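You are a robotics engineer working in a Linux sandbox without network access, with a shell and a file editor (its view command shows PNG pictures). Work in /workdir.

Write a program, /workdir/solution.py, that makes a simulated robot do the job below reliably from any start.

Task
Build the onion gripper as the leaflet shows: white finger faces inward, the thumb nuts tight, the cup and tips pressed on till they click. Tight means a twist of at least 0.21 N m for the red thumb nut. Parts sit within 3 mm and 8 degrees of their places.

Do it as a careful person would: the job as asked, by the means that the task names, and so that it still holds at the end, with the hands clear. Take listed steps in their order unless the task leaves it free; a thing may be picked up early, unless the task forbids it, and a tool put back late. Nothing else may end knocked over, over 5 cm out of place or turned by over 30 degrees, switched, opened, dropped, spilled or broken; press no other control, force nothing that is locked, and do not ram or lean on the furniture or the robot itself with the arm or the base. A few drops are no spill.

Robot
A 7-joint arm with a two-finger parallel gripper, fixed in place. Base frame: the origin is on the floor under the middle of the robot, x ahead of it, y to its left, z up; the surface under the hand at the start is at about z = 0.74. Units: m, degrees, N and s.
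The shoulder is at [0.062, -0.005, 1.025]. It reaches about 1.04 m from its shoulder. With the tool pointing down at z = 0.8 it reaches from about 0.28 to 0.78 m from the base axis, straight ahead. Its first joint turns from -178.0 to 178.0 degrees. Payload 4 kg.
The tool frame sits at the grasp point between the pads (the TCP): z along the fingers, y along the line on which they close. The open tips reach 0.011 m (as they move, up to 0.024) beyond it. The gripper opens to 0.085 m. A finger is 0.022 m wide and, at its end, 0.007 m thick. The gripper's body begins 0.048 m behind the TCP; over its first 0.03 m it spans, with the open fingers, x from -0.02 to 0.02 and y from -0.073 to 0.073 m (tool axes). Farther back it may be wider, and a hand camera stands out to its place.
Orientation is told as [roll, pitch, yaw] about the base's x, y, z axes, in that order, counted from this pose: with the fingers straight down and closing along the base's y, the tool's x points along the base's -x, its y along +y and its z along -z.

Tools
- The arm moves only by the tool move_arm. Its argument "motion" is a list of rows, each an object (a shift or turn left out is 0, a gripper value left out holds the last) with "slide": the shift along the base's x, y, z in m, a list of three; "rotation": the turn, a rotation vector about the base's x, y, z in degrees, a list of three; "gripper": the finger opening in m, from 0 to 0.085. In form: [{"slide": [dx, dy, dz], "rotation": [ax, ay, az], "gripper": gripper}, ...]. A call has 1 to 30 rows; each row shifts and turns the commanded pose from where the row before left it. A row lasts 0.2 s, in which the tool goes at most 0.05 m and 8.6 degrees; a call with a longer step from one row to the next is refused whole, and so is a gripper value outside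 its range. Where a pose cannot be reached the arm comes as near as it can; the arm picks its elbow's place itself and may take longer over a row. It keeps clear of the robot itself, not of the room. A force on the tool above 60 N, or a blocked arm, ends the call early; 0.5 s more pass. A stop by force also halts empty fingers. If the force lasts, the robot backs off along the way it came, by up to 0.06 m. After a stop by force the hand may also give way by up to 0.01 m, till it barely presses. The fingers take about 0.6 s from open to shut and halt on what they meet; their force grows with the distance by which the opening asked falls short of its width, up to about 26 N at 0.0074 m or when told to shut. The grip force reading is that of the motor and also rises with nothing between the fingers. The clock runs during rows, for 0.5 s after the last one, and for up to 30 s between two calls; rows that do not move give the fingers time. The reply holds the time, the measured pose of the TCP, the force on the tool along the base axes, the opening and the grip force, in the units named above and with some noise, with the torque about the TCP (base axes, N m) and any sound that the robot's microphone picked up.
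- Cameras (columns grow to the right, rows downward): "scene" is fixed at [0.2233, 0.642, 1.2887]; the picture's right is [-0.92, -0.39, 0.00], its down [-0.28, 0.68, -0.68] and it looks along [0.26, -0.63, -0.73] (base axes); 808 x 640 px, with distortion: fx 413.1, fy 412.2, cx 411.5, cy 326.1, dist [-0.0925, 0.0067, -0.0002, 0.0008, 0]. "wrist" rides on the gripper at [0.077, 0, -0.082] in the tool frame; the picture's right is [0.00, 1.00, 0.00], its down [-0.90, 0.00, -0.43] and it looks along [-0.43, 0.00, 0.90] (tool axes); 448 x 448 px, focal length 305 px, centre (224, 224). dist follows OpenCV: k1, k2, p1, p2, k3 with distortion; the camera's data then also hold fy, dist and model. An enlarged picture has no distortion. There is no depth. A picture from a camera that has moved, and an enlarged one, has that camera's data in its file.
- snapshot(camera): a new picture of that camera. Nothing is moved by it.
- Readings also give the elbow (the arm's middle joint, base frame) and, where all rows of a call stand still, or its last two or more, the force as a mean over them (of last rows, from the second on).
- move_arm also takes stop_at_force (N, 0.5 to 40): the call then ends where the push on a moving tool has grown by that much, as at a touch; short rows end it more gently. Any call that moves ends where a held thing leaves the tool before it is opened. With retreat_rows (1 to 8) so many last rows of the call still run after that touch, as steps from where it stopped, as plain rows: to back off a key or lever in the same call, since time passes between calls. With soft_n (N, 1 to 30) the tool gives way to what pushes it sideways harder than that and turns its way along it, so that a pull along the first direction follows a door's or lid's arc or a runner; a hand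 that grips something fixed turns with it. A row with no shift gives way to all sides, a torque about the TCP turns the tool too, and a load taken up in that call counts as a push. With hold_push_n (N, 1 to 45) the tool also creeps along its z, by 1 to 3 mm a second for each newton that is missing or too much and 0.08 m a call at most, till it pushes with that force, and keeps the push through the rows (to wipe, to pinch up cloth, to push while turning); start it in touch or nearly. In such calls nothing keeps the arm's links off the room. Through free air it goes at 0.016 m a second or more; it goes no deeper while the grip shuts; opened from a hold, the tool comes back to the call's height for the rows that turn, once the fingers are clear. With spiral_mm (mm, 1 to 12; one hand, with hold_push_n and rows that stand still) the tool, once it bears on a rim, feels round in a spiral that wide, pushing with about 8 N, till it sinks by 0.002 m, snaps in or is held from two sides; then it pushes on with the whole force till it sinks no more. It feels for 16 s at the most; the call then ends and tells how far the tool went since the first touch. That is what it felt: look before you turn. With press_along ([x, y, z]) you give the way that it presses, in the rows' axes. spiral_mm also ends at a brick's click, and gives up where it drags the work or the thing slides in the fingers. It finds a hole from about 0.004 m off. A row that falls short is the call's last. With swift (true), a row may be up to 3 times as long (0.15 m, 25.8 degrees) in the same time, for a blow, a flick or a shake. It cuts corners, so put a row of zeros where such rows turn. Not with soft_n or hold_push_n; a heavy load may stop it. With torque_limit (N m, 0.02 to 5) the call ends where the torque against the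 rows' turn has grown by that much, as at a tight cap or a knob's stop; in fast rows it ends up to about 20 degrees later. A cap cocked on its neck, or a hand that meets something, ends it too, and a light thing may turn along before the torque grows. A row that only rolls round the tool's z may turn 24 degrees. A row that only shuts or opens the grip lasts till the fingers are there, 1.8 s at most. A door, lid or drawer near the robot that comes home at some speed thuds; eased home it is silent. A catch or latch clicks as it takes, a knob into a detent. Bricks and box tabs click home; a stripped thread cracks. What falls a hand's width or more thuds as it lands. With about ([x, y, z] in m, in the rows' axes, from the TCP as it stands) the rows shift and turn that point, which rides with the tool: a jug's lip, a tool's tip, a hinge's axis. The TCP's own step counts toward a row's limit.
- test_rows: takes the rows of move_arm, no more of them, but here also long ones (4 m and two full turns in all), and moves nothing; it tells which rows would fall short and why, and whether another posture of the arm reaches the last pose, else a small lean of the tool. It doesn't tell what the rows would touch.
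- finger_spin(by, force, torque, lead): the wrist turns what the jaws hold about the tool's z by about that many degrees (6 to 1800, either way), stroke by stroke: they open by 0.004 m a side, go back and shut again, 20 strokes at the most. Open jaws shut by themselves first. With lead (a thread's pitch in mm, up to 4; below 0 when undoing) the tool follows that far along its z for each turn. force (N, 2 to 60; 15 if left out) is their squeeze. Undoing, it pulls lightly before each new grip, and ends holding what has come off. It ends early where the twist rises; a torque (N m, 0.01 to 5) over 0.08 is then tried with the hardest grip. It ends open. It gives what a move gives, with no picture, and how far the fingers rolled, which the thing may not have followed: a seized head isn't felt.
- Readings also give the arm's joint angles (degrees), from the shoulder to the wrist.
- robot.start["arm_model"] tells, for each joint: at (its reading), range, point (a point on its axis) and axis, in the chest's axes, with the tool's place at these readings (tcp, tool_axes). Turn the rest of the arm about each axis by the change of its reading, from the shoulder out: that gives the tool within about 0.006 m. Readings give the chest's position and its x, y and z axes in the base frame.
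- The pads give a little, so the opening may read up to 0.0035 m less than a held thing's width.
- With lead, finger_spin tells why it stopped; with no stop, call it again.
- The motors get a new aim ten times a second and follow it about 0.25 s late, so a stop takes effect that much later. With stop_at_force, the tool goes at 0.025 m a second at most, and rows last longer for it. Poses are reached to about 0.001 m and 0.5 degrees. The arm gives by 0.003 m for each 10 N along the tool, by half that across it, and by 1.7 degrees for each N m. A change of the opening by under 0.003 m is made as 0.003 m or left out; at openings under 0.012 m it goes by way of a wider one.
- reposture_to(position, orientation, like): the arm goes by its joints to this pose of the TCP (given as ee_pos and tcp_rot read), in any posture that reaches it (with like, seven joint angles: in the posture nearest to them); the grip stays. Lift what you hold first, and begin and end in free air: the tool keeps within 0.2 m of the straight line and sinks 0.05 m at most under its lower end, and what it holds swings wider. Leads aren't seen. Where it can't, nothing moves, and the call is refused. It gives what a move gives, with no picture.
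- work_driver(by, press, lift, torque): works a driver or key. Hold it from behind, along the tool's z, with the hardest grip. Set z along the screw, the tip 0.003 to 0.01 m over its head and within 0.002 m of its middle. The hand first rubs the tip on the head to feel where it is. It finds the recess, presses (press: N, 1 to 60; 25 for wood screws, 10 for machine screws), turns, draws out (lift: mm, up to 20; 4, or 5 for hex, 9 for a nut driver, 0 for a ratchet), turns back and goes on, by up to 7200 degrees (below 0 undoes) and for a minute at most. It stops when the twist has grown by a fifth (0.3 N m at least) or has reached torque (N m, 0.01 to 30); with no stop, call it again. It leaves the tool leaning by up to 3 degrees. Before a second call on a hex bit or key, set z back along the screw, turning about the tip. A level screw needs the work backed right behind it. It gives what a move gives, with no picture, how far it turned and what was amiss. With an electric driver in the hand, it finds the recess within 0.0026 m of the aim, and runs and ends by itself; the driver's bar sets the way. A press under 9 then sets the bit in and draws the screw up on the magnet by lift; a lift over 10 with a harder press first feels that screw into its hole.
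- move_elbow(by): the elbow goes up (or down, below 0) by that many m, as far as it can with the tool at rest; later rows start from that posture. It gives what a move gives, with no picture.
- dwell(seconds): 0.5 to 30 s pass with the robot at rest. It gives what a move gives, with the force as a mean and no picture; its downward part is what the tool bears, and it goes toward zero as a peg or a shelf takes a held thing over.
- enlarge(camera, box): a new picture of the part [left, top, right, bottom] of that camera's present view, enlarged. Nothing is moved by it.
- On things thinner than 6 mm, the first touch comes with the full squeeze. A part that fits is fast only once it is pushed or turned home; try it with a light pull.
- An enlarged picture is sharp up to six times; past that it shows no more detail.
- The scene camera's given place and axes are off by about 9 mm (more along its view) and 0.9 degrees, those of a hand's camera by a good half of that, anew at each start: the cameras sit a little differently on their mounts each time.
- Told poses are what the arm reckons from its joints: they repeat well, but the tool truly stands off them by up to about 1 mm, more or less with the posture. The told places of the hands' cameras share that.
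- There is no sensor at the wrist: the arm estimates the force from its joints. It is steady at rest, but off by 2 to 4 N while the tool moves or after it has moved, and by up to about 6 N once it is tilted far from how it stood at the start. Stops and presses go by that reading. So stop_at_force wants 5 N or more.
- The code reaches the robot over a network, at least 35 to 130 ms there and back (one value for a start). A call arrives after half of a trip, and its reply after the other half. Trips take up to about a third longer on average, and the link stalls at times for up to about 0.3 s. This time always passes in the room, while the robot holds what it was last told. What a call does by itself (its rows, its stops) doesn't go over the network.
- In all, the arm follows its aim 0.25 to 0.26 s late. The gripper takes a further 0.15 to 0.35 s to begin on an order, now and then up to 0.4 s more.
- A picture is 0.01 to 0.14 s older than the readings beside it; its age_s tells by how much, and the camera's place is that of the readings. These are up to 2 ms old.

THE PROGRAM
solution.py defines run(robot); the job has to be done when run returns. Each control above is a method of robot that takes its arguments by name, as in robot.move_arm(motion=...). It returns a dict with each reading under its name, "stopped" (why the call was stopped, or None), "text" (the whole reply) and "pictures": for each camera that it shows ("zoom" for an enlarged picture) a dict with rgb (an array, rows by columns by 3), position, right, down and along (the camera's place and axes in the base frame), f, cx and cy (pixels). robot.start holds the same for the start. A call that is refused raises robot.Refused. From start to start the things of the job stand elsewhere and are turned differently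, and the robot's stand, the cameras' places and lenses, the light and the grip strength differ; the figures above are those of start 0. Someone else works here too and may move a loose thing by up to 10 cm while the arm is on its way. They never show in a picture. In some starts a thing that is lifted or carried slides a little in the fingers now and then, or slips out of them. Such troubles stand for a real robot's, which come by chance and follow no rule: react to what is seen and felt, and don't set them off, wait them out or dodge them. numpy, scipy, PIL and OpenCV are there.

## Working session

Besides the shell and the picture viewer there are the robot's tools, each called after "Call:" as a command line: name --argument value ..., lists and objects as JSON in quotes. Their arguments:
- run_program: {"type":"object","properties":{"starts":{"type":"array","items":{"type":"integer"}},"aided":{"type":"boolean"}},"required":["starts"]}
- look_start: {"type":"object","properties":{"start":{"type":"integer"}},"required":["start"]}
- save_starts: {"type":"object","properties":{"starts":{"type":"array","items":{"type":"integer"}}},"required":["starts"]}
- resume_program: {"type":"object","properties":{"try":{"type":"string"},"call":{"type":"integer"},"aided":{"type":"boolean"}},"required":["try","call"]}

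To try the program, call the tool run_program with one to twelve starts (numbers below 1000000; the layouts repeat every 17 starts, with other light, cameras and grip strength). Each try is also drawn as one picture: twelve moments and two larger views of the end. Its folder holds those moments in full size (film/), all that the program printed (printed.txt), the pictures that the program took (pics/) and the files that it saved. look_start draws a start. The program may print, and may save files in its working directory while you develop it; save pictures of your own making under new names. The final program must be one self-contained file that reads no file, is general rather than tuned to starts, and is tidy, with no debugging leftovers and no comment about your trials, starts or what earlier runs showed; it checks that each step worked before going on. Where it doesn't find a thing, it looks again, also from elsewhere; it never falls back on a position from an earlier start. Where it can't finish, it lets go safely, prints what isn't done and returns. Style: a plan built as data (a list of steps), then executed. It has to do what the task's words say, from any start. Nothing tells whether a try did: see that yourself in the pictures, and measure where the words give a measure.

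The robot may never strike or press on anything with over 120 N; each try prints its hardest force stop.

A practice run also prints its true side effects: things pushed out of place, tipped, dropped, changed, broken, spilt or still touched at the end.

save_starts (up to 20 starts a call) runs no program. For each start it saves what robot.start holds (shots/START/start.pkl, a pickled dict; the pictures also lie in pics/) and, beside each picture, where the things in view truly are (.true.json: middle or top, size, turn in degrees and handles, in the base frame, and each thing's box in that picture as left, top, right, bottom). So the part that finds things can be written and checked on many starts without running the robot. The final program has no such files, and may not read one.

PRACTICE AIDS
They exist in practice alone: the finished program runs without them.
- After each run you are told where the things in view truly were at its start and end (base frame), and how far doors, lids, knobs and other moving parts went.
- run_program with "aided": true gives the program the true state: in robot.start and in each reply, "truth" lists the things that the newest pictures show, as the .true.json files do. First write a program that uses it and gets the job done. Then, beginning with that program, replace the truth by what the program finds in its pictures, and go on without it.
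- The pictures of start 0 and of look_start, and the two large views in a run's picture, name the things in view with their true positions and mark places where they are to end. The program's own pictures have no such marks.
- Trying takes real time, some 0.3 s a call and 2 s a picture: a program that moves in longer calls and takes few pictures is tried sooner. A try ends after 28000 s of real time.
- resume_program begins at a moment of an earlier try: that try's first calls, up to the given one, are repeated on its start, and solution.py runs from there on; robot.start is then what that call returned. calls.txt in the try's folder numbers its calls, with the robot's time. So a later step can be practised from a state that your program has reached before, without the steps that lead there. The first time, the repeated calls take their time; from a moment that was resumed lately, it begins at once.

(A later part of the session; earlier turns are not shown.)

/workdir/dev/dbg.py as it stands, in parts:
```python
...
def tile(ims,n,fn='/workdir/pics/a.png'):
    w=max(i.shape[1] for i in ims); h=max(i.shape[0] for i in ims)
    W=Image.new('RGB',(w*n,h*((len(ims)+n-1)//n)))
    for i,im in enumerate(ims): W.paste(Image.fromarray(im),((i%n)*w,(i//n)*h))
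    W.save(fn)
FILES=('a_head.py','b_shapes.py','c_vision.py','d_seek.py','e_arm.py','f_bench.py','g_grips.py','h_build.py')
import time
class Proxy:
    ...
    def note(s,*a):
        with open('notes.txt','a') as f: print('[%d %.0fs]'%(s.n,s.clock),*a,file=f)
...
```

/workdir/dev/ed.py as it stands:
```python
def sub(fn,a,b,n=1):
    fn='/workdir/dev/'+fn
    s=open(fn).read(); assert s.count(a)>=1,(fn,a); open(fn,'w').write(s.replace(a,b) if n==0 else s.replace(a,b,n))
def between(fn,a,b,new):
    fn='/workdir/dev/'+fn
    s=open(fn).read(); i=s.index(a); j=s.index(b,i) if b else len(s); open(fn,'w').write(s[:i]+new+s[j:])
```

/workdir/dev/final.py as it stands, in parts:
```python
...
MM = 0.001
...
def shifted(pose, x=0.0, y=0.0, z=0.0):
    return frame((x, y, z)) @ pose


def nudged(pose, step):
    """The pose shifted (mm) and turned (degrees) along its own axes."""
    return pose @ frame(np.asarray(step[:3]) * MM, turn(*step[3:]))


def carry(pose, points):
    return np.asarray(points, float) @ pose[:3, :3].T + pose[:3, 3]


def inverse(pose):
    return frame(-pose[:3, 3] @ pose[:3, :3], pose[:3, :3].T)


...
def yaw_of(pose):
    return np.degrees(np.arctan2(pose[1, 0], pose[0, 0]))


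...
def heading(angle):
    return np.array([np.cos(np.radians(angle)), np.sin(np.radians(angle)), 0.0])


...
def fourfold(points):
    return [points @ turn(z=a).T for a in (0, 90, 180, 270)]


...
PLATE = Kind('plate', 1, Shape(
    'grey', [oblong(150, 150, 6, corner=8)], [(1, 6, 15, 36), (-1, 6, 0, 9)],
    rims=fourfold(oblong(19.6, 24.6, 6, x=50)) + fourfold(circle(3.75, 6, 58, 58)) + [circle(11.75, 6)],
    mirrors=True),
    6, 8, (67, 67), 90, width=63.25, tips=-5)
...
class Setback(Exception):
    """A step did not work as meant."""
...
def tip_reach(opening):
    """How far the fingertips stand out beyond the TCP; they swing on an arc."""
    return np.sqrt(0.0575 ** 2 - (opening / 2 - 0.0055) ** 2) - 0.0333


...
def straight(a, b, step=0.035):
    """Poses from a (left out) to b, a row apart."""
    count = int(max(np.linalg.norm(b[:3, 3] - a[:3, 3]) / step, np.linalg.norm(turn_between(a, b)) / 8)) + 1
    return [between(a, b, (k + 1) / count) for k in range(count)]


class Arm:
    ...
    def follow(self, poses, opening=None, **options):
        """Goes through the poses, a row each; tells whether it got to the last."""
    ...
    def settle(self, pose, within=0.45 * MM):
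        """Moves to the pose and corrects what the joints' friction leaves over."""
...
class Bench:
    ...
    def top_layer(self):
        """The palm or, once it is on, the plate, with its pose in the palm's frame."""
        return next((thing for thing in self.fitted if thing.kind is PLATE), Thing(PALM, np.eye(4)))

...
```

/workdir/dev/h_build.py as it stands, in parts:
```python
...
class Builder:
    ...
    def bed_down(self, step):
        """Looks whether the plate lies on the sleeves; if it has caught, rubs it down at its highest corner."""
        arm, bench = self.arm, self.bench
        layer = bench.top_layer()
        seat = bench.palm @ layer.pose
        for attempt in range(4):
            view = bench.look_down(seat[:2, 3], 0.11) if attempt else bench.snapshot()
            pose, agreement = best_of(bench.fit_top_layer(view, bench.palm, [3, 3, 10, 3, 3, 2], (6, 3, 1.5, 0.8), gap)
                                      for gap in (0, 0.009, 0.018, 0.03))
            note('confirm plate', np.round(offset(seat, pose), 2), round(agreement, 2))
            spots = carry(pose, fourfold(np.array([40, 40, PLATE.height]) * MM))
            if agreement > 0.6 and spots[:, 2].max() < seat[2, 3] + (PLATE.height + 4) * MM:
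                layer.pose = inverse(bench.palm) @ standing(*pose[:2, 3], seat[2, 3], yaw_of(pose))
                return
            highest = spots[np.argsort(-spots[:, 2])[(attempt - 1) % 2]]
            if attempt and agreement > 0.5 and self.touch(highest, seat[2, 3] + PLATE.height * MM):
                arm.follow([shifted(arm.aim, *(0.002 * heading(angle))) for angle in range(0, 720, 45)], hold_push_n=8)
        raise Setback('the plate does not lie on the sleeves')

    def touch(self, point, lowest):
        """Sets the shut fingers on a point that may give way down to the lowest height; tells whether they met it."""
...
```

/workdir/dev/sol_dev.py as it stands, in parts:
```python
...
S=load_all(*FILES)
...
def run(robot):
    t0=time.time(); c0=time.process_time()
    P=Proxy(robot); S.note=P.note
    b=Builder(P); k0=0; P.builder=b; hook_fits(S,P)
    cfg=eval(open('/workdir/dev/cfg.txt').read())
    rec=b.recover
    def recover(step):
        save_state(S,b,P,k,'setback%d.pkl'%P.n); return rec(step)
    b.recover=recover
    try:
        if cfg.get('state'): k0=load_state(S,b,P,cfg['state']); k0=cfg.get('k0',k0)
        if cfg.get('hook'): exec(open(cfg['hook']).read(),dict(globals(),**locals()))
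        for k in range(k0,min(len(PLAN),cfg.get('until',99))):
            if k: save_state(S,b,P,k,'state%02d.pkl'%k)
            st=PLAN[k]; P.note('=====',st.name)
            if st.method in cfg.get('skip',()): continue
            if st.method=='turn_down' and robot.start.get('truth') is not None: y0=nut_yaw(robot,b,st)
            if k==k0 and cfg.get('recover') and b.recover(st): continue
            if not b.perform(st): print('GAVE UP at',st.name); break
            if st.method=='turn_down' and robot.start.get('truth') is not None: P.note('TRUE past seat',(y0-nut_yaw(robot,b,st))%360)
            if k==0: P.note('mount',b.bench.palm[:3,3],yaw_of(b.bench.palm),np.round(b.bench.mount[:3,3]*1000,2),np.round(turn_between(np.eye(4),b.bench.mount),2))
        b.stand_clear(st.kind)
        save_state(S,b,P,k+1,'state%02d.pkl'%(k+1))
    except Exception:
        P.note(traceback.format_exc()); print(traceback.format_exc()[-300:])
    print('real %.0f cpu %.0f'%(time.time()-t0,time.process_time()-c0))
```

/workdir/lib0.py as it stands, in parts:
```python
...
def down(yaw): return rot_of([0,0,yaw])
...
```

```bash
cd /workdir; sed -n '/===== plate on/,$p' runs/052_start211/notes.txt | cut -c1-220; sed -n 285,325p runs/052_start211/trace.txt | cut -c1-250; ls runs/051_start211/pics | sed -n '60,110p' | tr '\n' ' '
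```

```text
[291 327s] ===== plate on
[295 331s] watch A plate [811.6  97.2 759.4] 45.0 single [-0.  -0.   0.1] 1.0
[298 334s] watch B plate [811.6  97.1 759.5] 45.0 single [-0.4 -0.3 -0.2] 1.0
[305 341s] gripped plate 0.0628 25.5 lean 2.8
[306 341s] held plate [ 0.21 -0.13 -0.09 -0.15 -0.08 -0.03] 1.0 0.0628
[308 344s] SETBACK plate on the plate slipped out of the hand [0.78  0.067 0.794]
[308 344s] STATE setback308.pkl call 308
[323 365s] studied plate [812.8  98.  762. ] lean 0 0 1.0
[326 372s] watch A plate [813.1  97.7 759. ] -45.1 single [-0.1 -0.   0.4] 1.0
[329 375s] watch B plate [812.9  97.6 759.1] -45.1 single [-0.4 -0.1 -0. ] 1.0
[332 379s] gripped plate 0.0628 25.6 lean 4.4
[333 379s] held plate [ 0.04  0.08  0.17  0.12 -0.23  0.01] 0.96 0.0628
[336 385s] palm [0.19 0.16 0.05] -0.02 0.88
[339 388s] held plate [ 0.02  0.04 -0.04  0.04  0.02  0.01] 0.95 0.0628
[344 392s] settled [-0.22 -0.57 71.77] [-0.1  -0.02 -0.09]
[345 394s] lowered 49.0 [ 1.3 -0.5 -1.5] None
[346 394s] held plate [ 0.02 -0.04 -0.02  0.02  0.01 -0.03] 0.82 0.0628
[347 396s] lowered 44.3 [ 1.9 -1.7 -1.5] None
[348 396s] held plate [-0.01 -0.02 -0.06  0.05 -0.01 -0.02] 0.75 0.0628
[351 399s] STATE state11.pkl call 351
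[351 399s] ===== plate down
[352 399s] confirm plate [-0.89 -0.13  0.32  0.02 -0.13  0.32] 0.96
[353 401s] STATE state12.pkl call 353
285 move_arm 9 {'stop_at_force': 7} [0.5069, 0.1169, 0.8555] [0.0, -0.5, 168.0] [-0.3, -0.9, 5.7] 0.0161 [16.5, 33.3, 3.2, 98.9, -2.7, 48.4, -24.0] 
286 move_arm 1 {} [0.5069, 0.1169, 0.8556] [0.0, -0.6, 168.0] [1.3, -0.8, 1.7] 0.034 [16.4, 33.3, 3.2, 98.9, -2.7, 48.4, -23.9] 
287 move_arm 5 {} [0.5071, 0.1167, 0.8977] [0.0, -0.5, 168.0] [-0.2, -0.5, 0.1] 0.034 [16.6, 29.7, 3.4, 95.9, -2.4, 54.9, -24.2] 
288 enlarge 0 {'camera': 'wrist', 'box': [160, 166, 288, 294]} None None None None None 
289 enlarge 0 {'camera': 'wrist', 'box': [160, 166, 288, 294]} None None None None None 
290 move_arm 4 {} [0.4922, 0.0483, 0.9089] [-0.1, -0.5, 168.1] [1.3, 0.0, 0.7] 0.034 [8.9, 25.7, 4.0, 100.3, -2.5, 54.5, -15.7] 
291 enlarge 0 {'camera': 'wrist', 'box': [55, 161, 173, 279]} None None None None None 
292 move_arm 1 {} [0.4922, 0.0482, 0.909] [-0.2, -0.6, 168.1] [1.6, 0.3, 0.9] 0.034 [8.8, 25.7, 4.0, 100.3, -2.5, 54.5, -15.6] 
293 move_arm 9 {} [0.7615, 0.0655, 0.9102] [-2.0, 2.0, 135.0] [0.4, -1.1, 0.4] 0.0727 [7.8, 62.9, 12.3, 26.7, -10.8, 88.1, -47.4] 
294 snapshot 0 {'camera': 'wrist'} None None None None None 
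295 enlarge 0 {'camera': 'wrist', 'box': [33, 53, 270, 290]} None None None None None 
296 move_arm 1 {} [0.7614, 0.0654, 0.9099] [-2.0, 2.0, 135.0] [0.4, -0.8, 0.4] 0.0727 [7.8, 62.9, 12.2, 26.7, -10.8, 88.1, -47.4] 
297 move_arm 6 {} [0.7796, 0.0664, 0.793] [-2.0, 1.9, 135.0] [-0.3, -1.2, 0.9] 0.0727 [7.8, 71.2, 11.7, 29.6, -11.2, 77.0, -47.0] 
298 enlarge 0 {'camera': 'wrist', 'box': [0, 0, 448, 448]} None None None None None 
299 move_arm 1 {} [0.7795, 0.0662, 0.7836] [-2.0, 1.9, 135.0] [-0.6, 0.3, 1.8] 0.0727 [7.9, 71.7, 11.7, 30.2, -11.3, 75.9, -46.9] 
300 move_arm 1 {} [0.7802, 0.0674, 0.7847] [-2.0, 2.0, 135.0] [0.2, 0.1, 0.5] 0.0727 [7.9, 71.7, 11.7, 29.9, -11.3, 76.1, -47.0] 
301 move_arm 1 {} [0.7794, 0.0661, 0.785] [-2.0, 2.0, 135.0] [0.4, 0.0, 1.4] 0.0727 [7.9, 71.6, 11.7, 30.3, -11.3, 75.9, -46.9] 
302 move_arm 1 {} [0.7795, 0.0664, 0.7839] [-2.0, 2.0, 135.0] [-0.6, -0.5, 0.9] 0.0727 [7.9, 71.6, 11.7, 30.3, -11.3, 75.8, -46.9] 
303 move_arm 1 {} [0.7796, 0.0669, 0.7837] [-2.0, 1.9, 135.0] [-0.5, -0.5, 1.1] 0.0727 [7.9, 71.8, 11.7, 30.0, -11.3, 76.0, -47.0] 
304 move_arm 4 {'stop_at_force': 7} [0.7805, 0.067, 0.7714] [-2.0, 1.9, 135.0] [-0.2, -0.3, 1.3] 0.0727 [7.9, 72.7, 11.6, 30.1, -11.3, 75.0, -47.0] 
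305 move_arm 1 {} [0.7803, 0.0668, 0.7719] [-1.9, 2.0, 135.0] [0.3, 0.0, 2.0] 0.0628 [7.9, 72.7, 11.7, 30.1, -11.3, 75.0, -47.0] 
306 enlarge 0 {'camera': 'wrist', 'box': [0, 0, 448, 448]} None None None None None 
307 move_arm 2 {} [0.7824, 0.0673, 0.7899] [-2.1, 2.1, 135.0] [0.7, -2.1, 1.8] 0.0636 [7.8, 71.8, 11.7, 28.8, -11.2, 77.0, -47.1] 
308 move_arm 14 {} [0.7797, 0.0671, 0.794] [-2.2, 2.1, 134.9] [0.1, -1.1, 0.8] 0.0 [7.9, 70.9, 11.7, 30.1, -11.1, 76.5, -47.1] stopped in row 1: the held thing left the tool; the commande
309 move_arm 8 {} [0.753, 0.0644, 0.9392] [-2.1, 2.1, 134.8] [0.4, -1.0, 0.8] 0.0 [7.8, 60.4, 11.8, 26.8, -10.1, 90.3, -47.6] 
310 move_arm 5 {} [0.7152, 0.061, 1.0329] [-2.1, 2.1, 134.9] [0.8, 0.3, -0.7] 0.0 [8.0, 52.3, 11.9, 26.7, -9.4, 98.4, -47.6] 
311 move_arm 7 {} [0.7119, 0.1095, 1.0327] [0.1, 25.4, -174.6] [1.0, -0.6, 1.0] 0.0852 [11.9, 31.8, 2.5, 71.0, 0.9, 51.8, -5.0] 
312 enlarge 0 {'camera': 'wrist', 'box': [121, 65, 401, 344]} None None None None None 
313 move_arm 1 {} [0.7118, 0.1098, 1.0332] [0.0, 25.4, -174.6] [1.0, -0.6, 0.8] 0.0852 [11.9, 31.8, 2.5, 71.0, 0.9, 51.8, -5.1] 
314 move_arm 4 {} [0.7207, 0.0112, 1.0326] [0.0, 25.5, -174.6] [0.0, -1.1, 0.9] 0.0852 [-0.3, 31.8, 0.0, 71.1, -3.2, 51.8, 7.1] 
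315 enlarge 0 {'camera': 'wrist', 'box': [47, 64, 326, 344]} None None None None None 
316 move_arm 1 {} [0.7207, 0.0112, 1.0326] [0.1, 25.4, -174.6] [-0.1, -0.6, 1.1] 0.0852 [-0.2, 31.8, 0.1, 71.0, -3.1, 51.8, 7.0] 
317 move_arm 7 {} [0.7604, 0.2307, 1.0343] [0.1, 25.8, -172.9] [-0.3, 0.1, 1.1] 0.0852 [22.3, 43.8, 4.3, 48.9, 3.0, 62.2, -13.5] 
318 enlarge 0 {'camera': 'wrist', 'box': [241, 133, 431, 323]} None None None None None 
319 move_arm 7 {} [0.6403, 0.0755, 1.0327] [0.0, 25.5, -172.5] [-0.2, -0.8, 0.9] 0.0852 [7.8, 21.6, 0.9, 87.6, -0.6, 45.3, 0.6] 
320 enlarge 0 {'camera': 'wrist', 'box': [131, 19, 321, 210]} None None None None None 
321 move_arm 1 {} [0.6403, 0.0754, 1.033] [0.0, 25.5, -172.5] [-0.2, -0.6, 1.0] 0.0852 [7.8, 21.6, 0.8, 87.7, -0.6, 45.3, 0.7] 
322 move_arm 7 {} [0.7963, -0.0461, 1.0332] [0.0, 25.5, -172.5] [0.1, -0.1, 1.5] 0.0852 [-6.4, 44.3, -0.8, 48.2, -5.8, 62.8, 14.9] 
323 enlarge 0 {'camera': 'wrist', 'box': [16, 131, 207, 321]} None None None None None 
324 move_arm 25 {} [0.7623, 0.1256, 0.9102] [-1.8, -3.8, 44.9] [-1.1, -1.3, 0.8] 0.072 [14.6, 63.7, 24.5, 26.0, -23.0, 88.2, -139.2] 
325 snapshot 0 {'camera': 'wrist'} None None None None None 
080_zoom.png 083_zoom.json 083_zoom.png 086_zoom.json 086_zoom.png 089_zoom.json 089_zoom.png 093_wrist.json 093_wrist.png 096_zoom.json 096_zoom.png 097_wrist.json 097_wrist.png 103_zoom.json 103_zoom.png 107_wrist.json 107_wrist.png 108_zoom.json 108_zoom.png 111_zoom.json 111_zoom.png 113_zoom.json 113_zoom.png 117_zoom.json 117_zoom.png 120_wrist.json 120_wrist.png 124_zoom.json 124_zoom.png 125_wrist.json 125_wrist.png 135_zoom.json 135_zoom.png 138_wrist.json 138_wrist.png 139_zoom.json 139_zoom.png 143_zoom.json 143_zoom.png 145_zoom.json 145_zoom.png 148_zoom.json 148_zoom.png 152_wrist.json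 152_wrist.png 155_zoom.json 155_zoom.png 156_wrist.json 156_wrist.png 164_zoom.json 164_zoom.png 
```

```bash
cd /workdir; grep -H "confirm plate" runs/0*/notes.txt | python3 -c "
import sys,re
n=0
for l in sys.stdin:
    m=re.search(r'confirm plate \[(.*)\] (.*)',l)
    if not m: continue
    v=[float(x) for x in m.group(1).split()]; n+=1
    if abs(v[2])>2 or float(m.group(2))<0.7: print(l.strip()[:150])
print(n)
" | tail -50; sed -n 1,200p dev/b_shapes.py | grep -n "PLATE\|FINGER\|STUD" 
```

```text
runs/022_start20/notes.txt:[313 352s] confirm plate [ 0.11 -0.52  2.18  0.02 -0.13 -0.41] 0.96
74:FINGER = Kind('finger', 4, Shape(
81:PLATE = Kind('plate', 1, Shape(
100:STUD = Kind('stud', 4, Shape(
104:FINGER_TOP = replace(FINGER, shape=replace(FINGER.shape, solids=FINGER.shape.solids[2:], rims=[circle(3.8, 94)],
106:KINDS = (STEM, SLEEVE, FINGER, PLATE, NUT, CUP, TIP)Traceback (most recent call last):
  File "<string>", line 8, in <module>
    if abs(v[2])>2 or float(m.group(2))<0.7: print(l.strip()[:150])
                      ~~~~~^^^^^^^^^^^^
ValueError: could not convert string to float: '0.2 0.26'
```

```bash
cd /workdir; cat > dev/hook_aim.py <<'EOF'
b.arm.aim=b.arm.tool.copy()
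for x in robot.start.get('truth') or []:
    if 'plate' in x['name'] or 'palm' in x['name']: P.note('TRUTH',x)
P.note('palm',b.bench.palm[:3,3],S.yaw_of(b.bench.palm))
EOF
echo "{'state':'/workdir/runs/052_start211/state11.pkl','until':12,'hook':'/workdir/dev/hook_aim.py'}" > dev/cfg.txt
python3 - <<'EOF'
import sys; sys.path.insert(0,'/workdir/dev')
from dbg import *
import glob,numpy as np
fs=sorted(glob.glob('/workdir/runs/051_start211/pics/*.png'))
fs=[f for f in fs if 296<=int(f.split('/')[-1][:3])<=319]
print(fs)
tile([np.array(Image.open(f).convert('RGB')) for f in fs],4)
EOF
```

```text
['/workdir/runs/051_start211/pics/297_zoom.png', '/workdir/runs/051_start211/pics/304_zoom.png', '/workdir/runs/051_start211/pics/308_wrist.png', '/workdir/runs/051_start211/pics/311_zoom.png', '/workdir/runs/051_start211/pics/312_wrist.png', '/workdir/runs/051_start211/pics/317_zoom.png', '/workdir/runs/051_start211/pics/318_zoom.png']
```

View /workdir/pics/a.png

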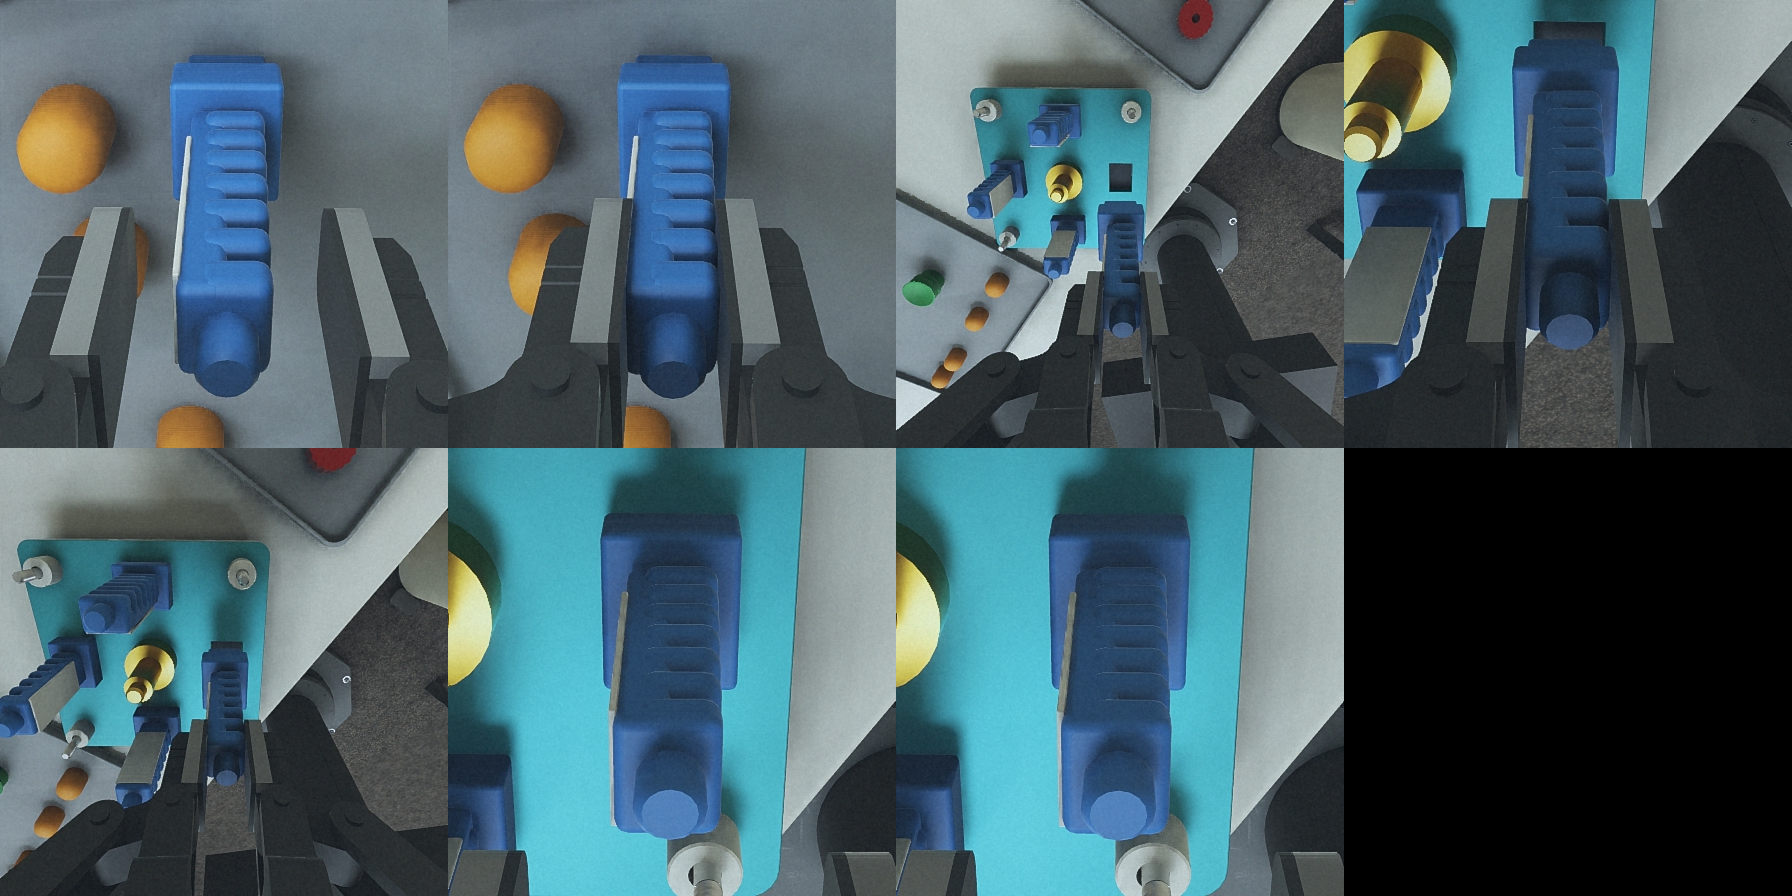

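```bash
cd /workdir; grep -H "confirm plate" runs/0*/notes.txt | python3 -c "
import sys,re
n=0
for l in sys.stdin:
    m=re.search(r'confirm plate \[(.*)\] (.*)',l)
    if not m: continue
    v=[float(x) for x in m.group(1).split()]; n+=1
    if abs(v[2])>2 or float(m.group(2).split()[-1])<0.7: print(l.strip()[:150])
print(n)
" | tail -50; sed -n 60,106p dev/b_shapes.py; grep -n "def offset" -A6 dev/a_head.py; grep -n "def nudged" -A6 dev/a_head.py
```

```text
runs/047_start34/notes.txt:[424 564s] confirm plate [-1.47 -0.55 11.93  3.87 -6.43  0.16] 0.97
runs/047_start34/notes.txt:[439 587s] confirm plate [-1.08 -0.79 12.37  3.82 -6.48  0.12] 0.95
runs/047_start34/notes.txt:[442 591s] confirm plate [-1.4  -0.91 12.1   3.84 -6.35  0.15] 0.95
runs/047_start34/notes.txt:[448 606s] confirm plate [-1.94 -0.28 16.32 -2.53 -0.36 -0.74] 0.97
runs/047_start34/notes.txt:[454 624s] confirm plate [-1.19 -1.18 12.21  3.76 -6.46  0.2 ] 0.97
runs/047_start34/notes.txt:[469 647s] confirm plate [ 0.64 -2.34 12.27  3.36 -6.53 -1.41] 0.99
runs/047_start34/notes.txt:[472 651s] confirm plate [ 0.98 -2.22 11.95  3.58 -6.63 -1.42] 0.97
runs/047_start34/notes.txt:[478 668s] confirm plate [ 0.62 -2.3  11.33  1.76 -7.77 -1.53] 0.97
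runs/047_start34/notes.txt:[484 684s] confirm plate [ 0.77 -2.17 11.71  1.78 -7.82 -1.78] 0.96
runs/047_start34/notes.txt:[497 706s] confirm plate [-0.65 -0.47  7.36  5.26 -0.31  0.13] 0.96
runs/047_start34/notes.txt:[500 711s] confirm plate [-0.51 -0.42  6.8   5.53 -0.09  0.18] 0.96
runs/047_start34/notes.txt:[506 727s] confirm plate [-0.44 -0.61  6.6   5.49 -0.02  0.14] 0.94
runs/047_start34/notes.txt:[512 743s] confirm plate [-0.14 -0.57  6.9   5.47 -0.04  0.15] 0.94
runs/047_start34/notes.txt:[525 765s] confirm plate [-1.24 -0.3   7.29  5.59 -0.42  0.58] 0.93
runs/047_start34/notes.txt:[528 770s] confirm plate [-1.14 -0.22  6.86  5.54 -0.06  0.57] 0.95
runs/047_start34/notes.txt:[534 785s] confirm plate [-1.22 -0.11  6.94  5.53 -0.13  0.55] 0.94
runs/047_start34/notes.txt:[540 802s] confirm plate [-0.9  -0.22  6.66  5.49  0.04  0.56] 0.93
runs/047_start34/notes.txt:[554 824s] confirm plate [-0.66 -0.35  6.71  4.97 -0.31  0.38] 0.94
runs/047_start34/notes.txt:[556 826s] confirm plate [-0.77 -0.63  7.09  5.58 -0.14  0.45] 0.93
runs/047_start34/notes.txt:[562 842s] confirm plate [-0.97 -0.22  6.73  5.45 -0.08  0.41] 0.94
runs/047_start34/notes.txt:[568 858s] confirm plate [-0.61 -0.38  6.97  5.48 -0.01  0.43] 0.92
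runs/047_start36/notes.txt:[361 452s] confirm plate [-0.21 -0.1  -0.74] -0.5 0.12
runs/047_start36/notes.txt:[368 460s] confirm plate [-0.35 -2.05  2.55] -0.1 0.18
runs/047_start36/notes.txt:[474 604s] confirm plate [-0.19 -0.05 -1.91] -0.5 0.13
runs/047_start36/notes.txt:[481 611s] confirm plate [ 0.14 -1.83  2.21] -0.0 0.18
runs/047_start36/notes.txt:[590 752s] confirm plate [-0.16 -0.05 -1.61] -0.6 0.13
runs/047_start36/notes.txt:[598 762s] confirm plate [-0.71 -2.05  2.09] -0.3 0.21
runs/047_start36/notes.txt:[706 905s] confirm plate [-0.22 -0.13 -1.53] -0.6 0.14
runs/047_start36/notes.txt:[713 912s] confirm plate [-0.18 -2.27  0.76] -0.0 0.16
runs/047_start36/notes.txt:[819 1051s] confirm plate [-0.07 -0.26 -0.82] -0.3 0.13
runs/047_start36/notes.txt:[827 1061s] confirm plate [-0.78 -1.78  2.21] -0.1 0.18
runs/047_start38/notes.txt:[312 379s] confirm plate [-0.58 -0.28  0.08] -0.3 0.34
runs/047_start38/notes.txt:[319 386s] confirm plate [-2.5  -0.3  -1.12] -0.8 0.25
runs/047_start39/notes.txt:[309 367s] confirm plate [-0.03  0.21  1.44] -0.4 0.14
runs/047_start39/notes.txt:[317 375s] confirm plate [ 1.07 -0.34 -2.3 ] 1.2 0.13
runs/047_start40/notes.txt:[294 342s] confirm plate [-0.13  0.06 -1.16] 0.1 0.25
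runs/047_start40/notes.txt:[301 349s] confirm plate [-0.69 -0.6  -1.31] -0.1 0.22
runs/047_start45/notes.txt:[329 408s] confirm plate [0.19 0.18 4.97] -0.6 0.11
runs/047_start45/notes.txt:[337 415s] confirm plate [-0.76  0.48 -0.85] -0.0 0.14
runs/047_start46/notes.txt:[307 361s] confirm plate [ 0.04 -0.05 -3.99] -0.1 0.32
runs/047_start46/notes.txt:[314 370s] confirm plate [ 0.08 -0.45 -1.08] -0.1 0.27
runs/047_start47/notes.txt:[295 344s] confirm plate [ 0.08 -0.37  1.48] -1.4 0.18
runs/047_start47/notes.txt:[302 352s] confirm plate [-0.38 -1.78  0.09] 0.3 0.18
runs/047_start47/notes.txt:[430 518s] confirm plate [ 0.52 -0.33  1.29] -1.7 0.19
runs/047_start47/notes.txt:[437 526s] confirm plate [-0.67 -1.67  0.9 ] 0.8 0.16
runs/047_start47/notes.txt:[714 882s] confirm plate [ 0.27 -0.36  0.66] -1.5 0.17
runs/047_start47/notes.txt:[721 889s] confirm plate [ 0.25 -1.8   0.99] 0.3 0.16
runs/047_start50/notes.txt:[362 470s] confirm plate [-0.01 -0.17 -2.64] -0.3 0.16
runs/047_start50/notes.txt:[369 478s] confirm plate [-0.   -0.96 -0.  ] -1.3 0.2
151

PALM = Kind('palm', 1, Shape(
    'teal', [oblong(150, 150, 36, corner=8)], [(0.5, 36, 18, 34), (0.5, 36, 66, 74), (-1, 36, 110, 120)],
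    fourfold(oblong(21, 27, 36, x=50)) + [circle(8.5, 36)]), 36, 8, (67, 67), 90)
STEM = Kind('stem', 1, Shape(
    'brass', [lathe((6.5, 0), (7.5, 1), (7.5, 12)), lathe((16, 12), (16, 26)), lathe((8, 26), (8, 54)),
              lathe((5, 54), (5, 60.8), (3.8, 62))],
    [(0.7, 24, 9, 14), (0.3, 54, 0, 6), (-0.7, 20, 22, 26)],
    rims=[circle(16, 26), circle(8, 54), circle(3.8, 62), circle(6.5, 0)], mirrors=True),
    62, 16, width=16, tips=39, waist=(43, 54), rights=6)
SLEEVE = Kind('sleeve', 4, Shape(
    'white', [lathe((8, 0.3), (8, 14))], [(1, 14, 4.5, 7), (-0.5, 14, 0, 2.5), (-0.5, 12, 11, 14)],
    patches=[circle(8.2, 14)], rims=[circle(radius, z) for radius in (7.6, 3.52) for z in (0, 14)], mirrors=True),
    14, 8, width=16, tips=3.5, waist=(0, 14), rights=30)
FINGER = Kind('finger', 4, Shape(
    'blue', [block(25, 19, 0, 12, 1), np.vstack([block(32, 26, 13, 25, 2), block(30, 24, 12, 26, 1)]),
             np.vstack([oblong(21.6, 16.6, 26, corner=2), oblong(19.4, 14.4, 84.5, corner=2),
                        oblong(17.4, 12.4, 85.5, corner=1)]), lathe((5, 85), (5, 92.8), (3.8, 94))],
    [(0.6, 24, 9, 13), (0.4, 88, 0, 6), (-0.7, 20, 25, 29)],
    patches=[np.vstack([oblong(19, 1, 38, y=-9), oblong(19, 1, 84, y=-8)])]),
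    94, 3, (13, 10), 180, width=20, tips=62, waist=(50, 66))
PLATE = Kind('plate', 1, Shape(
    'grey', [oblong(150, 150, 6, corner=8)], [(1, 6, 15, 36), (-1, 6, 0, 9)],
    rims=fourfold(oblong(19.6, 24.6, 6, x=50)) + fourfold(circle(3.75, 6, 58, 58)) + [circle(11.75, 6)],
    mirrors=True),
    6, 8, (67, 67), 90, width=63.25, tips=-5)
NUT = Kind('nut', 4, Shape(
    'red', [lathe((8, 0), (8, 4)), lathe((13.55, 4), (13.55, 16))], [(1, 16, 5, 12), (-0.7, 12, 19, 23)],
    [circle(3.3, 16), circle(3.3, 0)], rims=[circle(8, 0)]),
    16, 14, width=27, tips=5, waist=(4, 16), rights=20)
CUP = Kind('cup', 1, Shape(
    'green', [lathe((13.1, 0), (13.1, 9)), lathe((12.5, 10), (16.5, 13.6), (12.5, 17)),
              lathe((12.5, 17.3), (16.5, 20.8), (12.5, 24.3)), lathe((12.5, 23.5), (17.5, 29), (17.5, 29.5))],
    [(1, 27, 0, 14), (-0.7, 22, 23, 27)], [circle(5.5, 0)], rims=[circle(13.1, 0)]),
    30, 17.5, width=35, tips=8, waist=(12, 29), rights=20)
TIP = Kind('tip', 4, Shape(
    'orange', [lathe((11.6, 0), (11.6, 15.5), (10.8, 18.5), (9.2, 21), (5.5, 23), (1, 23.8))],
    [(1, 14, 0, 10), (-0.7, 12, 16, 20)], [circle(5.4, 0)]),
    24, 11.6, width=23, tips=6, waist=(0, 16), rights=30)

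STUD = Kind('stud', 4, Shape(
    'grey', [lathe((3, 36), (3, 67.2), (2.2, 68))], [], rims=[circle(2.2, 68)], mirrors=True, above=57), 68, 3)
PALM_LIT = replace(PALM.shape, solids=[block(150, 150, 24, 36, 8)])     # its look where the light falls on its side
STEM_TOP = replace(STEM, shape=replace(STEM.shape, solids=STEM.shape.solids[2:], above=34))
FINGER_TOP = replace(FINGER, shape=replace(FINGER.shape, solids=FINGER.shape.solids[2:], rims=[circle(3.8, 94)],
                                           above=45))
KINDS = (STEM, SLEEVE, FINGER, PLATE, NUT, CUP, TIP)
56:def offset(a, b):
57-    """The nudge that takes pose a to pose b."""
58-    change = inverse(a) @ b
59-    return np.append(change[:3, 3] / MM, turn_between(np.eye(4), change))
60-
61-
62-def yaw_of(pose):
39:def nudged(pose, step):
40-    """The pose shifted (mm) and turned (degrees) along its own axes."""
41-    return pose @ frame(np.asarray(step[:3]) * MM, turn(*step[3:]))
42-
43-
44-def carry(pose, points):
45-    return np.asarray(points, float) @ pose[:3, :3].T + pose[:3, 3]
```

Call:
resume_program --try "051_start211" --call 315 --aided true

```text
start 211: the program ran to its end; ended at 488 s after 71 calls; force stops 0; side effects: none; picture: runs/053_start211/film.png
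truly, at the start (base frame, m): gripper palm middle [0.515, 0.166, 0.774], turned 78.0 degrees; bellows finger middle [0.366, 0.493, 0.791], turned -144.0 degrees; bellows finger middle [0.3, 0.446, 0.791], turned -59.0 degrees; bellows finger middle [0.455, 0.43, 0.791], turned -45.0 degrees; bellows finger middle [0.499, 0.386, 0.791], turned -45.0 degrees; spacer sleeve middle [0.658, 0.075, 0.751], turned -45.0 degrees; spacer sleeve middle [0.701, 0.031, 0.751], turned -45.0 degrees; spacer sleeve middle [0.745, -0.012, 0.751], turned -45.0 degrees; spacer sleeve middle [0.816, -0.066, 0.751], turned -55.0 degrees; suction stem middle [0.347, 0.406, 0.775], turned 152.0 degrees; clamp plate middle [0.811, 0.097, 0.761], turned -45.0 degrees; red thumb nut middle [0.617, 0.034, 0.752], turned -45.0 degrees; finger tip middle [0.268, 0.418, 0.756], turned -45.0 degrees; red thumb nut middle [0.66, -0.01, 0.752], turned -45.0 degrees; finger tip middle [0.296, 0.386, 0.756], turned -150.0 degrees; red thumb nut middle [0.704, -0.053, 0.752], turned -45.0 degrees
truly, at the end (base frame, m): gripper palm middle [0.516, 0.166, 0.774], turned 78.0 degrees; bellows finger middle [0.467, 0.176, 0.811], turned 78.0 degrees; bellows finger middle [0.506, 0.118, 0.811], turned 168.0 degrees; bellows finger middle [0.565, 0.156, 0.811], turned -102.0 degrees; bellows finger middle [0.526, 0.215, 0.811], turned -12.0 degrees; suction stem middle [0.515, 0.166, 0.795], turned 84.0 degrees; clamp plate middle [0.515, 0.166, 0.793], turned -12.0 degrees; red thumb nut middle [0.617, 0.034, 0.752], turned -45.0 degrees; finger tip middle [0.268, 0.418, 0.756], turned -45.0 degrees; red thumb nut middle [0.661, -0.01, 0.752], turned -45.0 degrees; finger tip middle [0.296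, 0.386, 0.756], turned -150.0 degrees; red thumb nut middle [0.704, -0.053, 0.752], turned -45.0 degrees; finger tip middle [0.356, 0.331, 0.756], turned -45.0 degrees; red thumb nut middle [0.748, -0.097, 0.752], turned -45.0 degrees; finger tip middle [0.4, 0.287, 0.756], turned -45.0 degrees; suction cup middle [0.417, 0.365, 0.759], turned -45.0 degrees
plate down: the plate does not lie on the sleeves
plate down: the plate does not lie on the sleeves
real 65 cpu 9
```

```bash
cd /workdir; cat runs/053_start211/notes.txt | cut -c1-300; grep -n "hold_push\|stop_at" runs/053_start211/trace.txt | cut -c1-150; sed -n '/===== plate on/,$p' runs/047_start34/notes.txt | grep -n "DROP\|confirm plate\|CONFIG" | head -5; grep CONFIG runs/047_start34/notes.txt
```

```text
[351 0s] TRUTH {'name': 'gripper palm', 'centre': [0.515, 0.166, 0.774], 'size': [0.15, 0.15, 0.068], 'yaw': 78.0, 'tilt': 0, 'foot_top_z': [0.74, 0.808]}
[351 0s] TRUTH {'name': 'clamp plate', 'centre': [0.519, 0.165, 0.811], 'size': [0.15, 0.15, 0.006], 'yaw': -11.0, 'tilt': 0, 'foot_top_z': [0.808, 0.814]}
[351 0s] palm [0.51643331 0.16668477 0.74046365] -11.911080567184964
[351 0s] STATE state11.pkl call 351
[351 0s] ===== plate down
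[352 0s] confirm plate [-0.93 -3.25 18.34 -0.   -0.09  0.88] 0.98
[355 369s] confirm plate [-0.59 -3.22 18.79  0.11 -0.07  0.89] 0.96
[361 383s] confirm plate [-0.5  -3.28 18.3   0.11 -0.03  0.82] 0.94
[367 399s] confirm plate [-0.07 -2.94 18.51  0.11 -0.07  0.83] 0.94
[370 409s] SETBACK plate down the plate does not lie on the sleeves [0.488 0.214 0.838]
[370 409s] STATE setback370.pkl call 370
[374 414s] palm near [0.5228 0.1691 0.7408] -11.2 0.42
[376 415s] palm near [0.5228 0.1692 0.7407] -11.3 0.43
[382 420s] confirm plate [ 0.11 -2.42 18.98  0.04  0.03  0.6 ] 0.95
[384 421s] confirm plate [ 0.17 -2.24 18.77  0.13 -0.09  0.6 ] 0.95
[390 435s] confirm plate [ 0.26 -2.65 18.66  0.09 -0.08  0.51] 0.95
[396 451s] confirm plate [ 0.63 -2.79 18.49  0.14 -0.09  0.55] 0.95
[399 462s] SETBACK plate down the plate does not lie on the sleeves [0.489 0.215 0.838]
[399 462s] STATE setback399.pkl call 399
[403 466s] palm near [0.5152 0.1714 0.7406] -11.4 0.42
[406 468s] palm near [0.5152 0.1711 0.7406] -11.4 0.43
[413 472s] confirm plate [ 0.86 -2.48 18.76  0.18  0.1   0.47] 0.95
[415 474s] confirm plate [ 0.65 -2.75 18.54  0.07 -0.09  0.49] 0.97
[421 487s] confirm plate [-0.71  0.9   0.66  0.08 -0.22 -0.43] 0.92
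[422 488s] STATE state12.pkl call 422
6:357 move_arm 22 {'stop_at_force': 7} [0.4881, 0.213, 0.8383] [-0.1, 0.0, -165.4] [0.3, 0.2, 1.7] 0.0 [24.5, 36.5, -2.7, 96.9, 2.1, 46.7, -13.5] stop
7:358 move_arm 16 {'hold_push_n': 8} [0.4886, 0.2131, 0.8383] [-0.2, 0.1, -165.4] [-2.7, 0.0, 9.8] 0.0 [24.3, 36.5, -2.8, 96.9, 2.1, 46.6, -13.3] 
12:363 move_arm 22 {'stop_at_force': 7} [0.4731, 0.1342, 0.8385] [-0.1, 0.0, 135.2] [0.5, -1.6, 1.8] 0.0 [21.6, 32.0, 5.5, 106.1, -4.4, 42.0, -58.5] s
13:364 move_arm 16 {'hold_push_n': 8} [0.4736, 0.1345, 0.8384] [-0.2, -0.1, 135.3] [-2.6, 0.1, 8.8] 0.0 [21.5, 32.1, 5.4, 106.0, -4.5, 42.0, -58.3] 
18:369 move_arm 22 {'stop_at_force': 7} [0.4882, 0.2127, 0.8382] [0.2, 0.0, -135.1] [0.2, -0.2, 2.3] 0.0 [21.3, 36.8, -7.7, 96.7, 6.6, 46.9, 12.8] sto
19:370 move_arm 16 {'hold_push_n': 8} [0.4885, 0.2135, 0.8384] [0.0, 0.1, -135.0] [-2.8, 0.3, 9.7] 0.0 [21.2, 36.9, -7.9, 96.7, 6.5, 46.8, 13.0] 
35:386 move_arm 22 {'stop_at_force': 7} [0.4877, 0.2137, 0.8383] [0.1, 0.1, -134.9] [0.2, -1.9, 0.1] 0.0 [20.7, 36.8, -8.7, 96.9, 7.2, 46.8, 12.4] sto
36:387 move_arm 16 {'hold_push_n': 8} [0.488, 0.2138, 0.8383] [0.0, 0.2, -134.9] [-2.4, -1.6, 9.1] 0.0 [20.6, 36.9, -8.8, 96.8, 7.2, 46.7, 12.5] 
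41:392 move_arm 22 {'stop_at_force': 7} [0.4718, 0.135, 0.8382] [0.1, 0.0, 135.0] [0.4, -0.9, 1.5] 0.0 [20.6, 32.0, 3.7, 106.0, -2.9, 42.1, -60.3] sto
42:393 move_arm 16 {'hold_push_n': 8} [0.4729, 0.135, 0.8384] [0.0, 0.0, 135.0] [-3.3, -0.7, 10.1] 0.0 [20.5, 32.1, 3.7, 105.9, -3.0, 42.1, -60.1] 
47:398 move_arm 22 {'stop_at_force': 7} [0.488, 0.214, 0.8384] [0.1, -0.1, -165.0] [0.9, -1.1, 1.3] 0.0 [23.1, 36.7, -5.1, 96.7, 4.3, 46.9, -15.1] sto
48:399 move_arm 16 {'hold_push_n': 8} [0.4886, 0.2147, 0.8382] [-0.1, 0.0, -164.9] [-3.8, 0.1, 10.5] 0.0 [23.0, 36.8, -5.3, 96.6, 4.2, 46.8, -14.9] 
66:417 move_arm 22 {'stop_at_force': 7} [0.4885, 0.2135, 0.8381] [-0.1, 0.0, -165.1] [-0.1, -1.4, 2.9] 0.0 [22.5, 36.7, -5.8, 96.7, 4.6, 46.8, -15.4] 
67:418 move_arm 16 {'hold_push_n': 8} [0.4892, 0.2121, 0.8201] [-0.1, 0.0, -165.1] [-1.9, -1.4, 4.1] 0.0 [22.4, 38.4, -5.6, 97.6, 4.8, 44.2, -15.4] 
6:[310 393s] DROP plate 0.95 [0.4541 0.2946 0.9096]
10:[317 399s] confirm plate [ 0.22 -0.6  -1.14] -0.3 0.29
11:[324 407s] confirm plate [-1.83 -1.5  -1.31] -0.5 0.29
41:[409 529s] confirm plate [-2.02 -0.18 16.94  7.27 -1.35  0.97] 0.55
42:[412 532s] confirm plate [-2.4  -0.53 16.02 10.13 -3.64  0.73] 0.94
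[0 0s] CONFIG ('plate', 0.95, 1, 12)
```

```bash
cd /workdir/dev; mkdir -p old7; cp [a-h]_*.py final.py old7/; python3 - <<'EOF'
from ed import sub
sub('h_build.py','''        """Looks whether the plate lies on the sleeves; if it has caught, rubs it down at its highest corner."""
        arm, bench = self.arm, self.bench
        layer = bench.top_layer()
        seat = bench.palm @ layer.pose
''','''        """Looks whether the plate lies on the sleeves; if it has caught, rubs it home at its highest corner."""
        bench = self.bench
        layer = bench.top_layer()
        seat = bench.palm @ layer.pose
        corners = fourfold(np.array([40, 40, PLATE.height]) * MM)
''')
sub('h_build.py','''            spots = carry(pose, fourfold(np.array([40, 40, PLATE.height]) * MM))
            if agreement > 0.6 and spots[:, 2].max() < seat[2, 3] + (PLATE.height + 4) * MM:
''','''            spots, homes = carry(pose, corners), carry(seat, corners)
            if agreement > 0.6 and (spots - homes)[:, 2].max() < 0.004:
''')
sub('h_build.py','''            highest = spots[np.argsort(-spots[:, 2])[(attempt - 1) % 2]]
            if attempt and agreement > 0.5 and self.touch(highest, seat[2, 3] + PLATE.height * MM):
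                arm.follow([shifted(arm.aim, *(0.002 * heading(angle))) for angle in range(0, 720, 45)], hold_push_n=8)
        raise Setback('the plate does not lie on the sleeves')
''','''            highest = np.argsort(-spots[:, 2])[(attempt - 1) % 2]
            if attempt and agreement > 0.5:
                self.rub_home(spots[highest], homes[highest])
        raise Setback('the plate does not lie on the sleeves')

    def rub_home(self, spot, home):
        """Presses on a spot of the plate, draws it over its home and round in growing circles, till it is down."""
        arm = self.arm
        if not self.touch(spot, home[2]):
            return
        centre = (arm.tool[:3, 3] + home - spot)[:2]
        for radius in (1, 2, 3):
            middle = shifted(arm.aim, *(centre - arm.aim[:2, 3]))
            round_it = [shifted(middle, *(radius * MM * heading(angle))) for angle in range(0, 540, 30)]
            arm.follow([arm.aim] * 2 + straight(arm.aim, middle, 0.001) + round_it, hold_push_n=8)
            note('rubbed', radius, round((arm.tool[2, 3] - tip_reach(0) - home[2]) / MM, 1), arm.force, arm.stopped)
            if arm.tool[2, 3] - tip_reach(0) < home[2] + 0.003:
                break
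''')
EOF
cd ..; grep -n "def shifted" -A4 dev/a_head.py; grep -n "def fourfold" -A5 dev/*.py | head -8
cat > dev/hook_catch.py <<'EOF'
# lets the plate go off its place
for _lay in range(99):
    try: os.mkdir('/workdir/dev/slots/%d'%_lay); break
    except FileExistsError: pass
P.note('CONFIG',cfg['drops'][_lay])
def _install(b=b,P=P,S=S,_d=cfg['drops'][_lay]):
    let_go=b.let_go
    def l():
        arm=b.arm
        if arm.held.kind is S.PLATE and sys._getframe(1).f_code.co_name=='slide_on':
            plate=arm.tool@arm.held.pose
            arm.settle(S.nudged(plate,[_d[0],_d[1],0,0,0,_d[2]])@S.inverse(arm.held.pose),0.0008); P.note('MISPLACED',arm.force)
        return let_go()
    b.let_go=l
_install()
EOF
echo "{'state':'/workdir/runs/052_start211/state11.pkl','until':12,'hook':'/workdir/dev/hook_aim.py'}" > dev/cfg.txt
```

```text
35:def shifted(pose, x=0.0, y=0.0, z=0.0):
36-    return frame((x, y, z)) @ pose
37-
38-
39-def nudged(pose, step):
dev/b_shapes.py:24:def fourfold(points):
dev/b_shapes.py-25-    return [points @ turn(z=a).T for a in (0, 90, 180, 270)]
dev/b_shapes.py-26-
dev/b_shapes.py-27-
dev/b_shapes.py-28-@dataclass
dev/b_shapes.py-29-class Shape:
--
dev/final.py:109:def fourfold(points):
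```

Call:
resume_program --try "051_start211" --call 315

```text
start 211: the program ran to its end; ended at 386 s after 11 calls; force stops 0; side effects: none; picture: runs/054_start211/film.png
truly, at the start (base frame, m): gripper palm middle [0.515, 0.166, 0.774], turned 78.0 degrees; bellows finger middle [0.366, 0.493, 0.791], turned -144.0 degrees; bellows finger middle [0.3, 0.446, 0.791], turned -59.0 degrees; bellows finger middle [0.455, 0.43, 0.791], turned -45.0 degrees; bellows finger middle [0.499, 0.386, 0.791], turned -45.0 degrees; spacer sleeve middle [0.658, 0.075, 0.751], turned -45.0 degrees; spacer sleeve middle [0.701, 0.031, 0.751], turned -45.0 degrees; spacer sleeve middle [0.745, -0.012, 0.751], turned -45.0 degrees; spacer sleeve middle [0.816, -0.066, 0.751], turned -55.0 degrees; suction stem middle [0.347, 0.406, 0.775], turned 152.0 degrees; clamp plate middle [0.811, 0.097, 0.761], turned -45.0 degrees; red thumb nut middle [0.617, 0.034, 0.752], turned -45.0 degrees; finger tip middle [0.268, 0.418, 0.756], turned -45.0 degrees; red thumb nut middle [0.66, -0.01, 0.752], turned -45.0 degrees; finger tip middle [0.296, 0.386, 0.756], turned -150.0 degrees; red thumb nut middle [0.704, -0.053, 0.752], turned -45.0 degrees
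truly, at the end (base frame, m): gripper palm middle [0.515, 0.166, 0.774], turned 78.0 degrees; bellows finger middle [0.467, 0.176, 0.811], turned 78.0 degrees; bellows finger middle [0.506, 0.118, 0.811], turned 168.0 degrees; bellows finger middle [0.565, 0.156, 0.811], turned -102.0 degrees; bellows finger middle [0.526, 0.215, 0.811], turned -12.0 degrees; spacer sleeve middle [0.584, 0.211, 0.783], turned -27.0 degrees; suction stem middle [0.515, 0.166, 0.795], turned 84.0 degrees; clamp plate middle [0.515, 0.167, 0.793], turned -12.0 degrees; red thumb nut middle [0.617, 0.034, 0.752], turned -45.0 degrees; finger tip middle [0.268, 0.418, 0.756], turned -45.0 degrees; red thumb nut middle [0.661, -0.01, 0.752], turned -45.0 degrees; finger tip middle [0.296, 0.386, 0.756], turned -150.0 degrees; red thumb nut middle [0.704, -0.053, 0.752], turned -45.0 degrees; finger tip middle [0.356, 0.331, 0.756], turned -45.0 degrees; red thumb nut middle [0.748, -0.097, 0.752], turned -45.0 degrees; finger tip middle [0.4, 0.287, 0.756], turned -45.0 degrees
real 15 cpu 2
```

```bash
cd /workdir; cat runs/054_start211/notes.txt | cut -c1-200; rm -rf dev/slots; mkdir dev/slots; python3 - <<'EOF'
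drops=[(3,0,0),(0,3,0),(-3,0,0),(0,-3,0),(2.3,2.3,0),(-2.3,2.3,0),(2.3,-2.3,0),(-2.3,-2.3,0),(0,0,2),(0,0,-2),(2,1,1.2),(-1.5,2,-1.2)]
open('/workdir/dev/cfg.txt','w').write(repr({'until':14,'hook':'/workdir/dev/hook_catch.py','drops':drops}))
EOF
```

```text
[351 0s] palm [0.51643331 0.16668477 0.74046365] -11.911080567184964
[351 0s] STATE state11.pkl call 351
[351 0s] ===== plate down
[352 0s] confirm plate [-9.500e-01 -3.270e+00  1.826e+01  1.000e-02 -9.000e-02  8.700e-01] 0.99
[355 369s] confirm plate [-0.54 -3.1  18.75  0.06 -0.11  0.88] 0.95
[358 381s] rubbed 1 -0.2 [ 1.8 -0.8  6.8] None
[361 385s] confirm plate [ 0.26  1.34  0.44  0.05 -0.05  0.24] 0.95
[362 386s] STATE state12.pkl call 362
```

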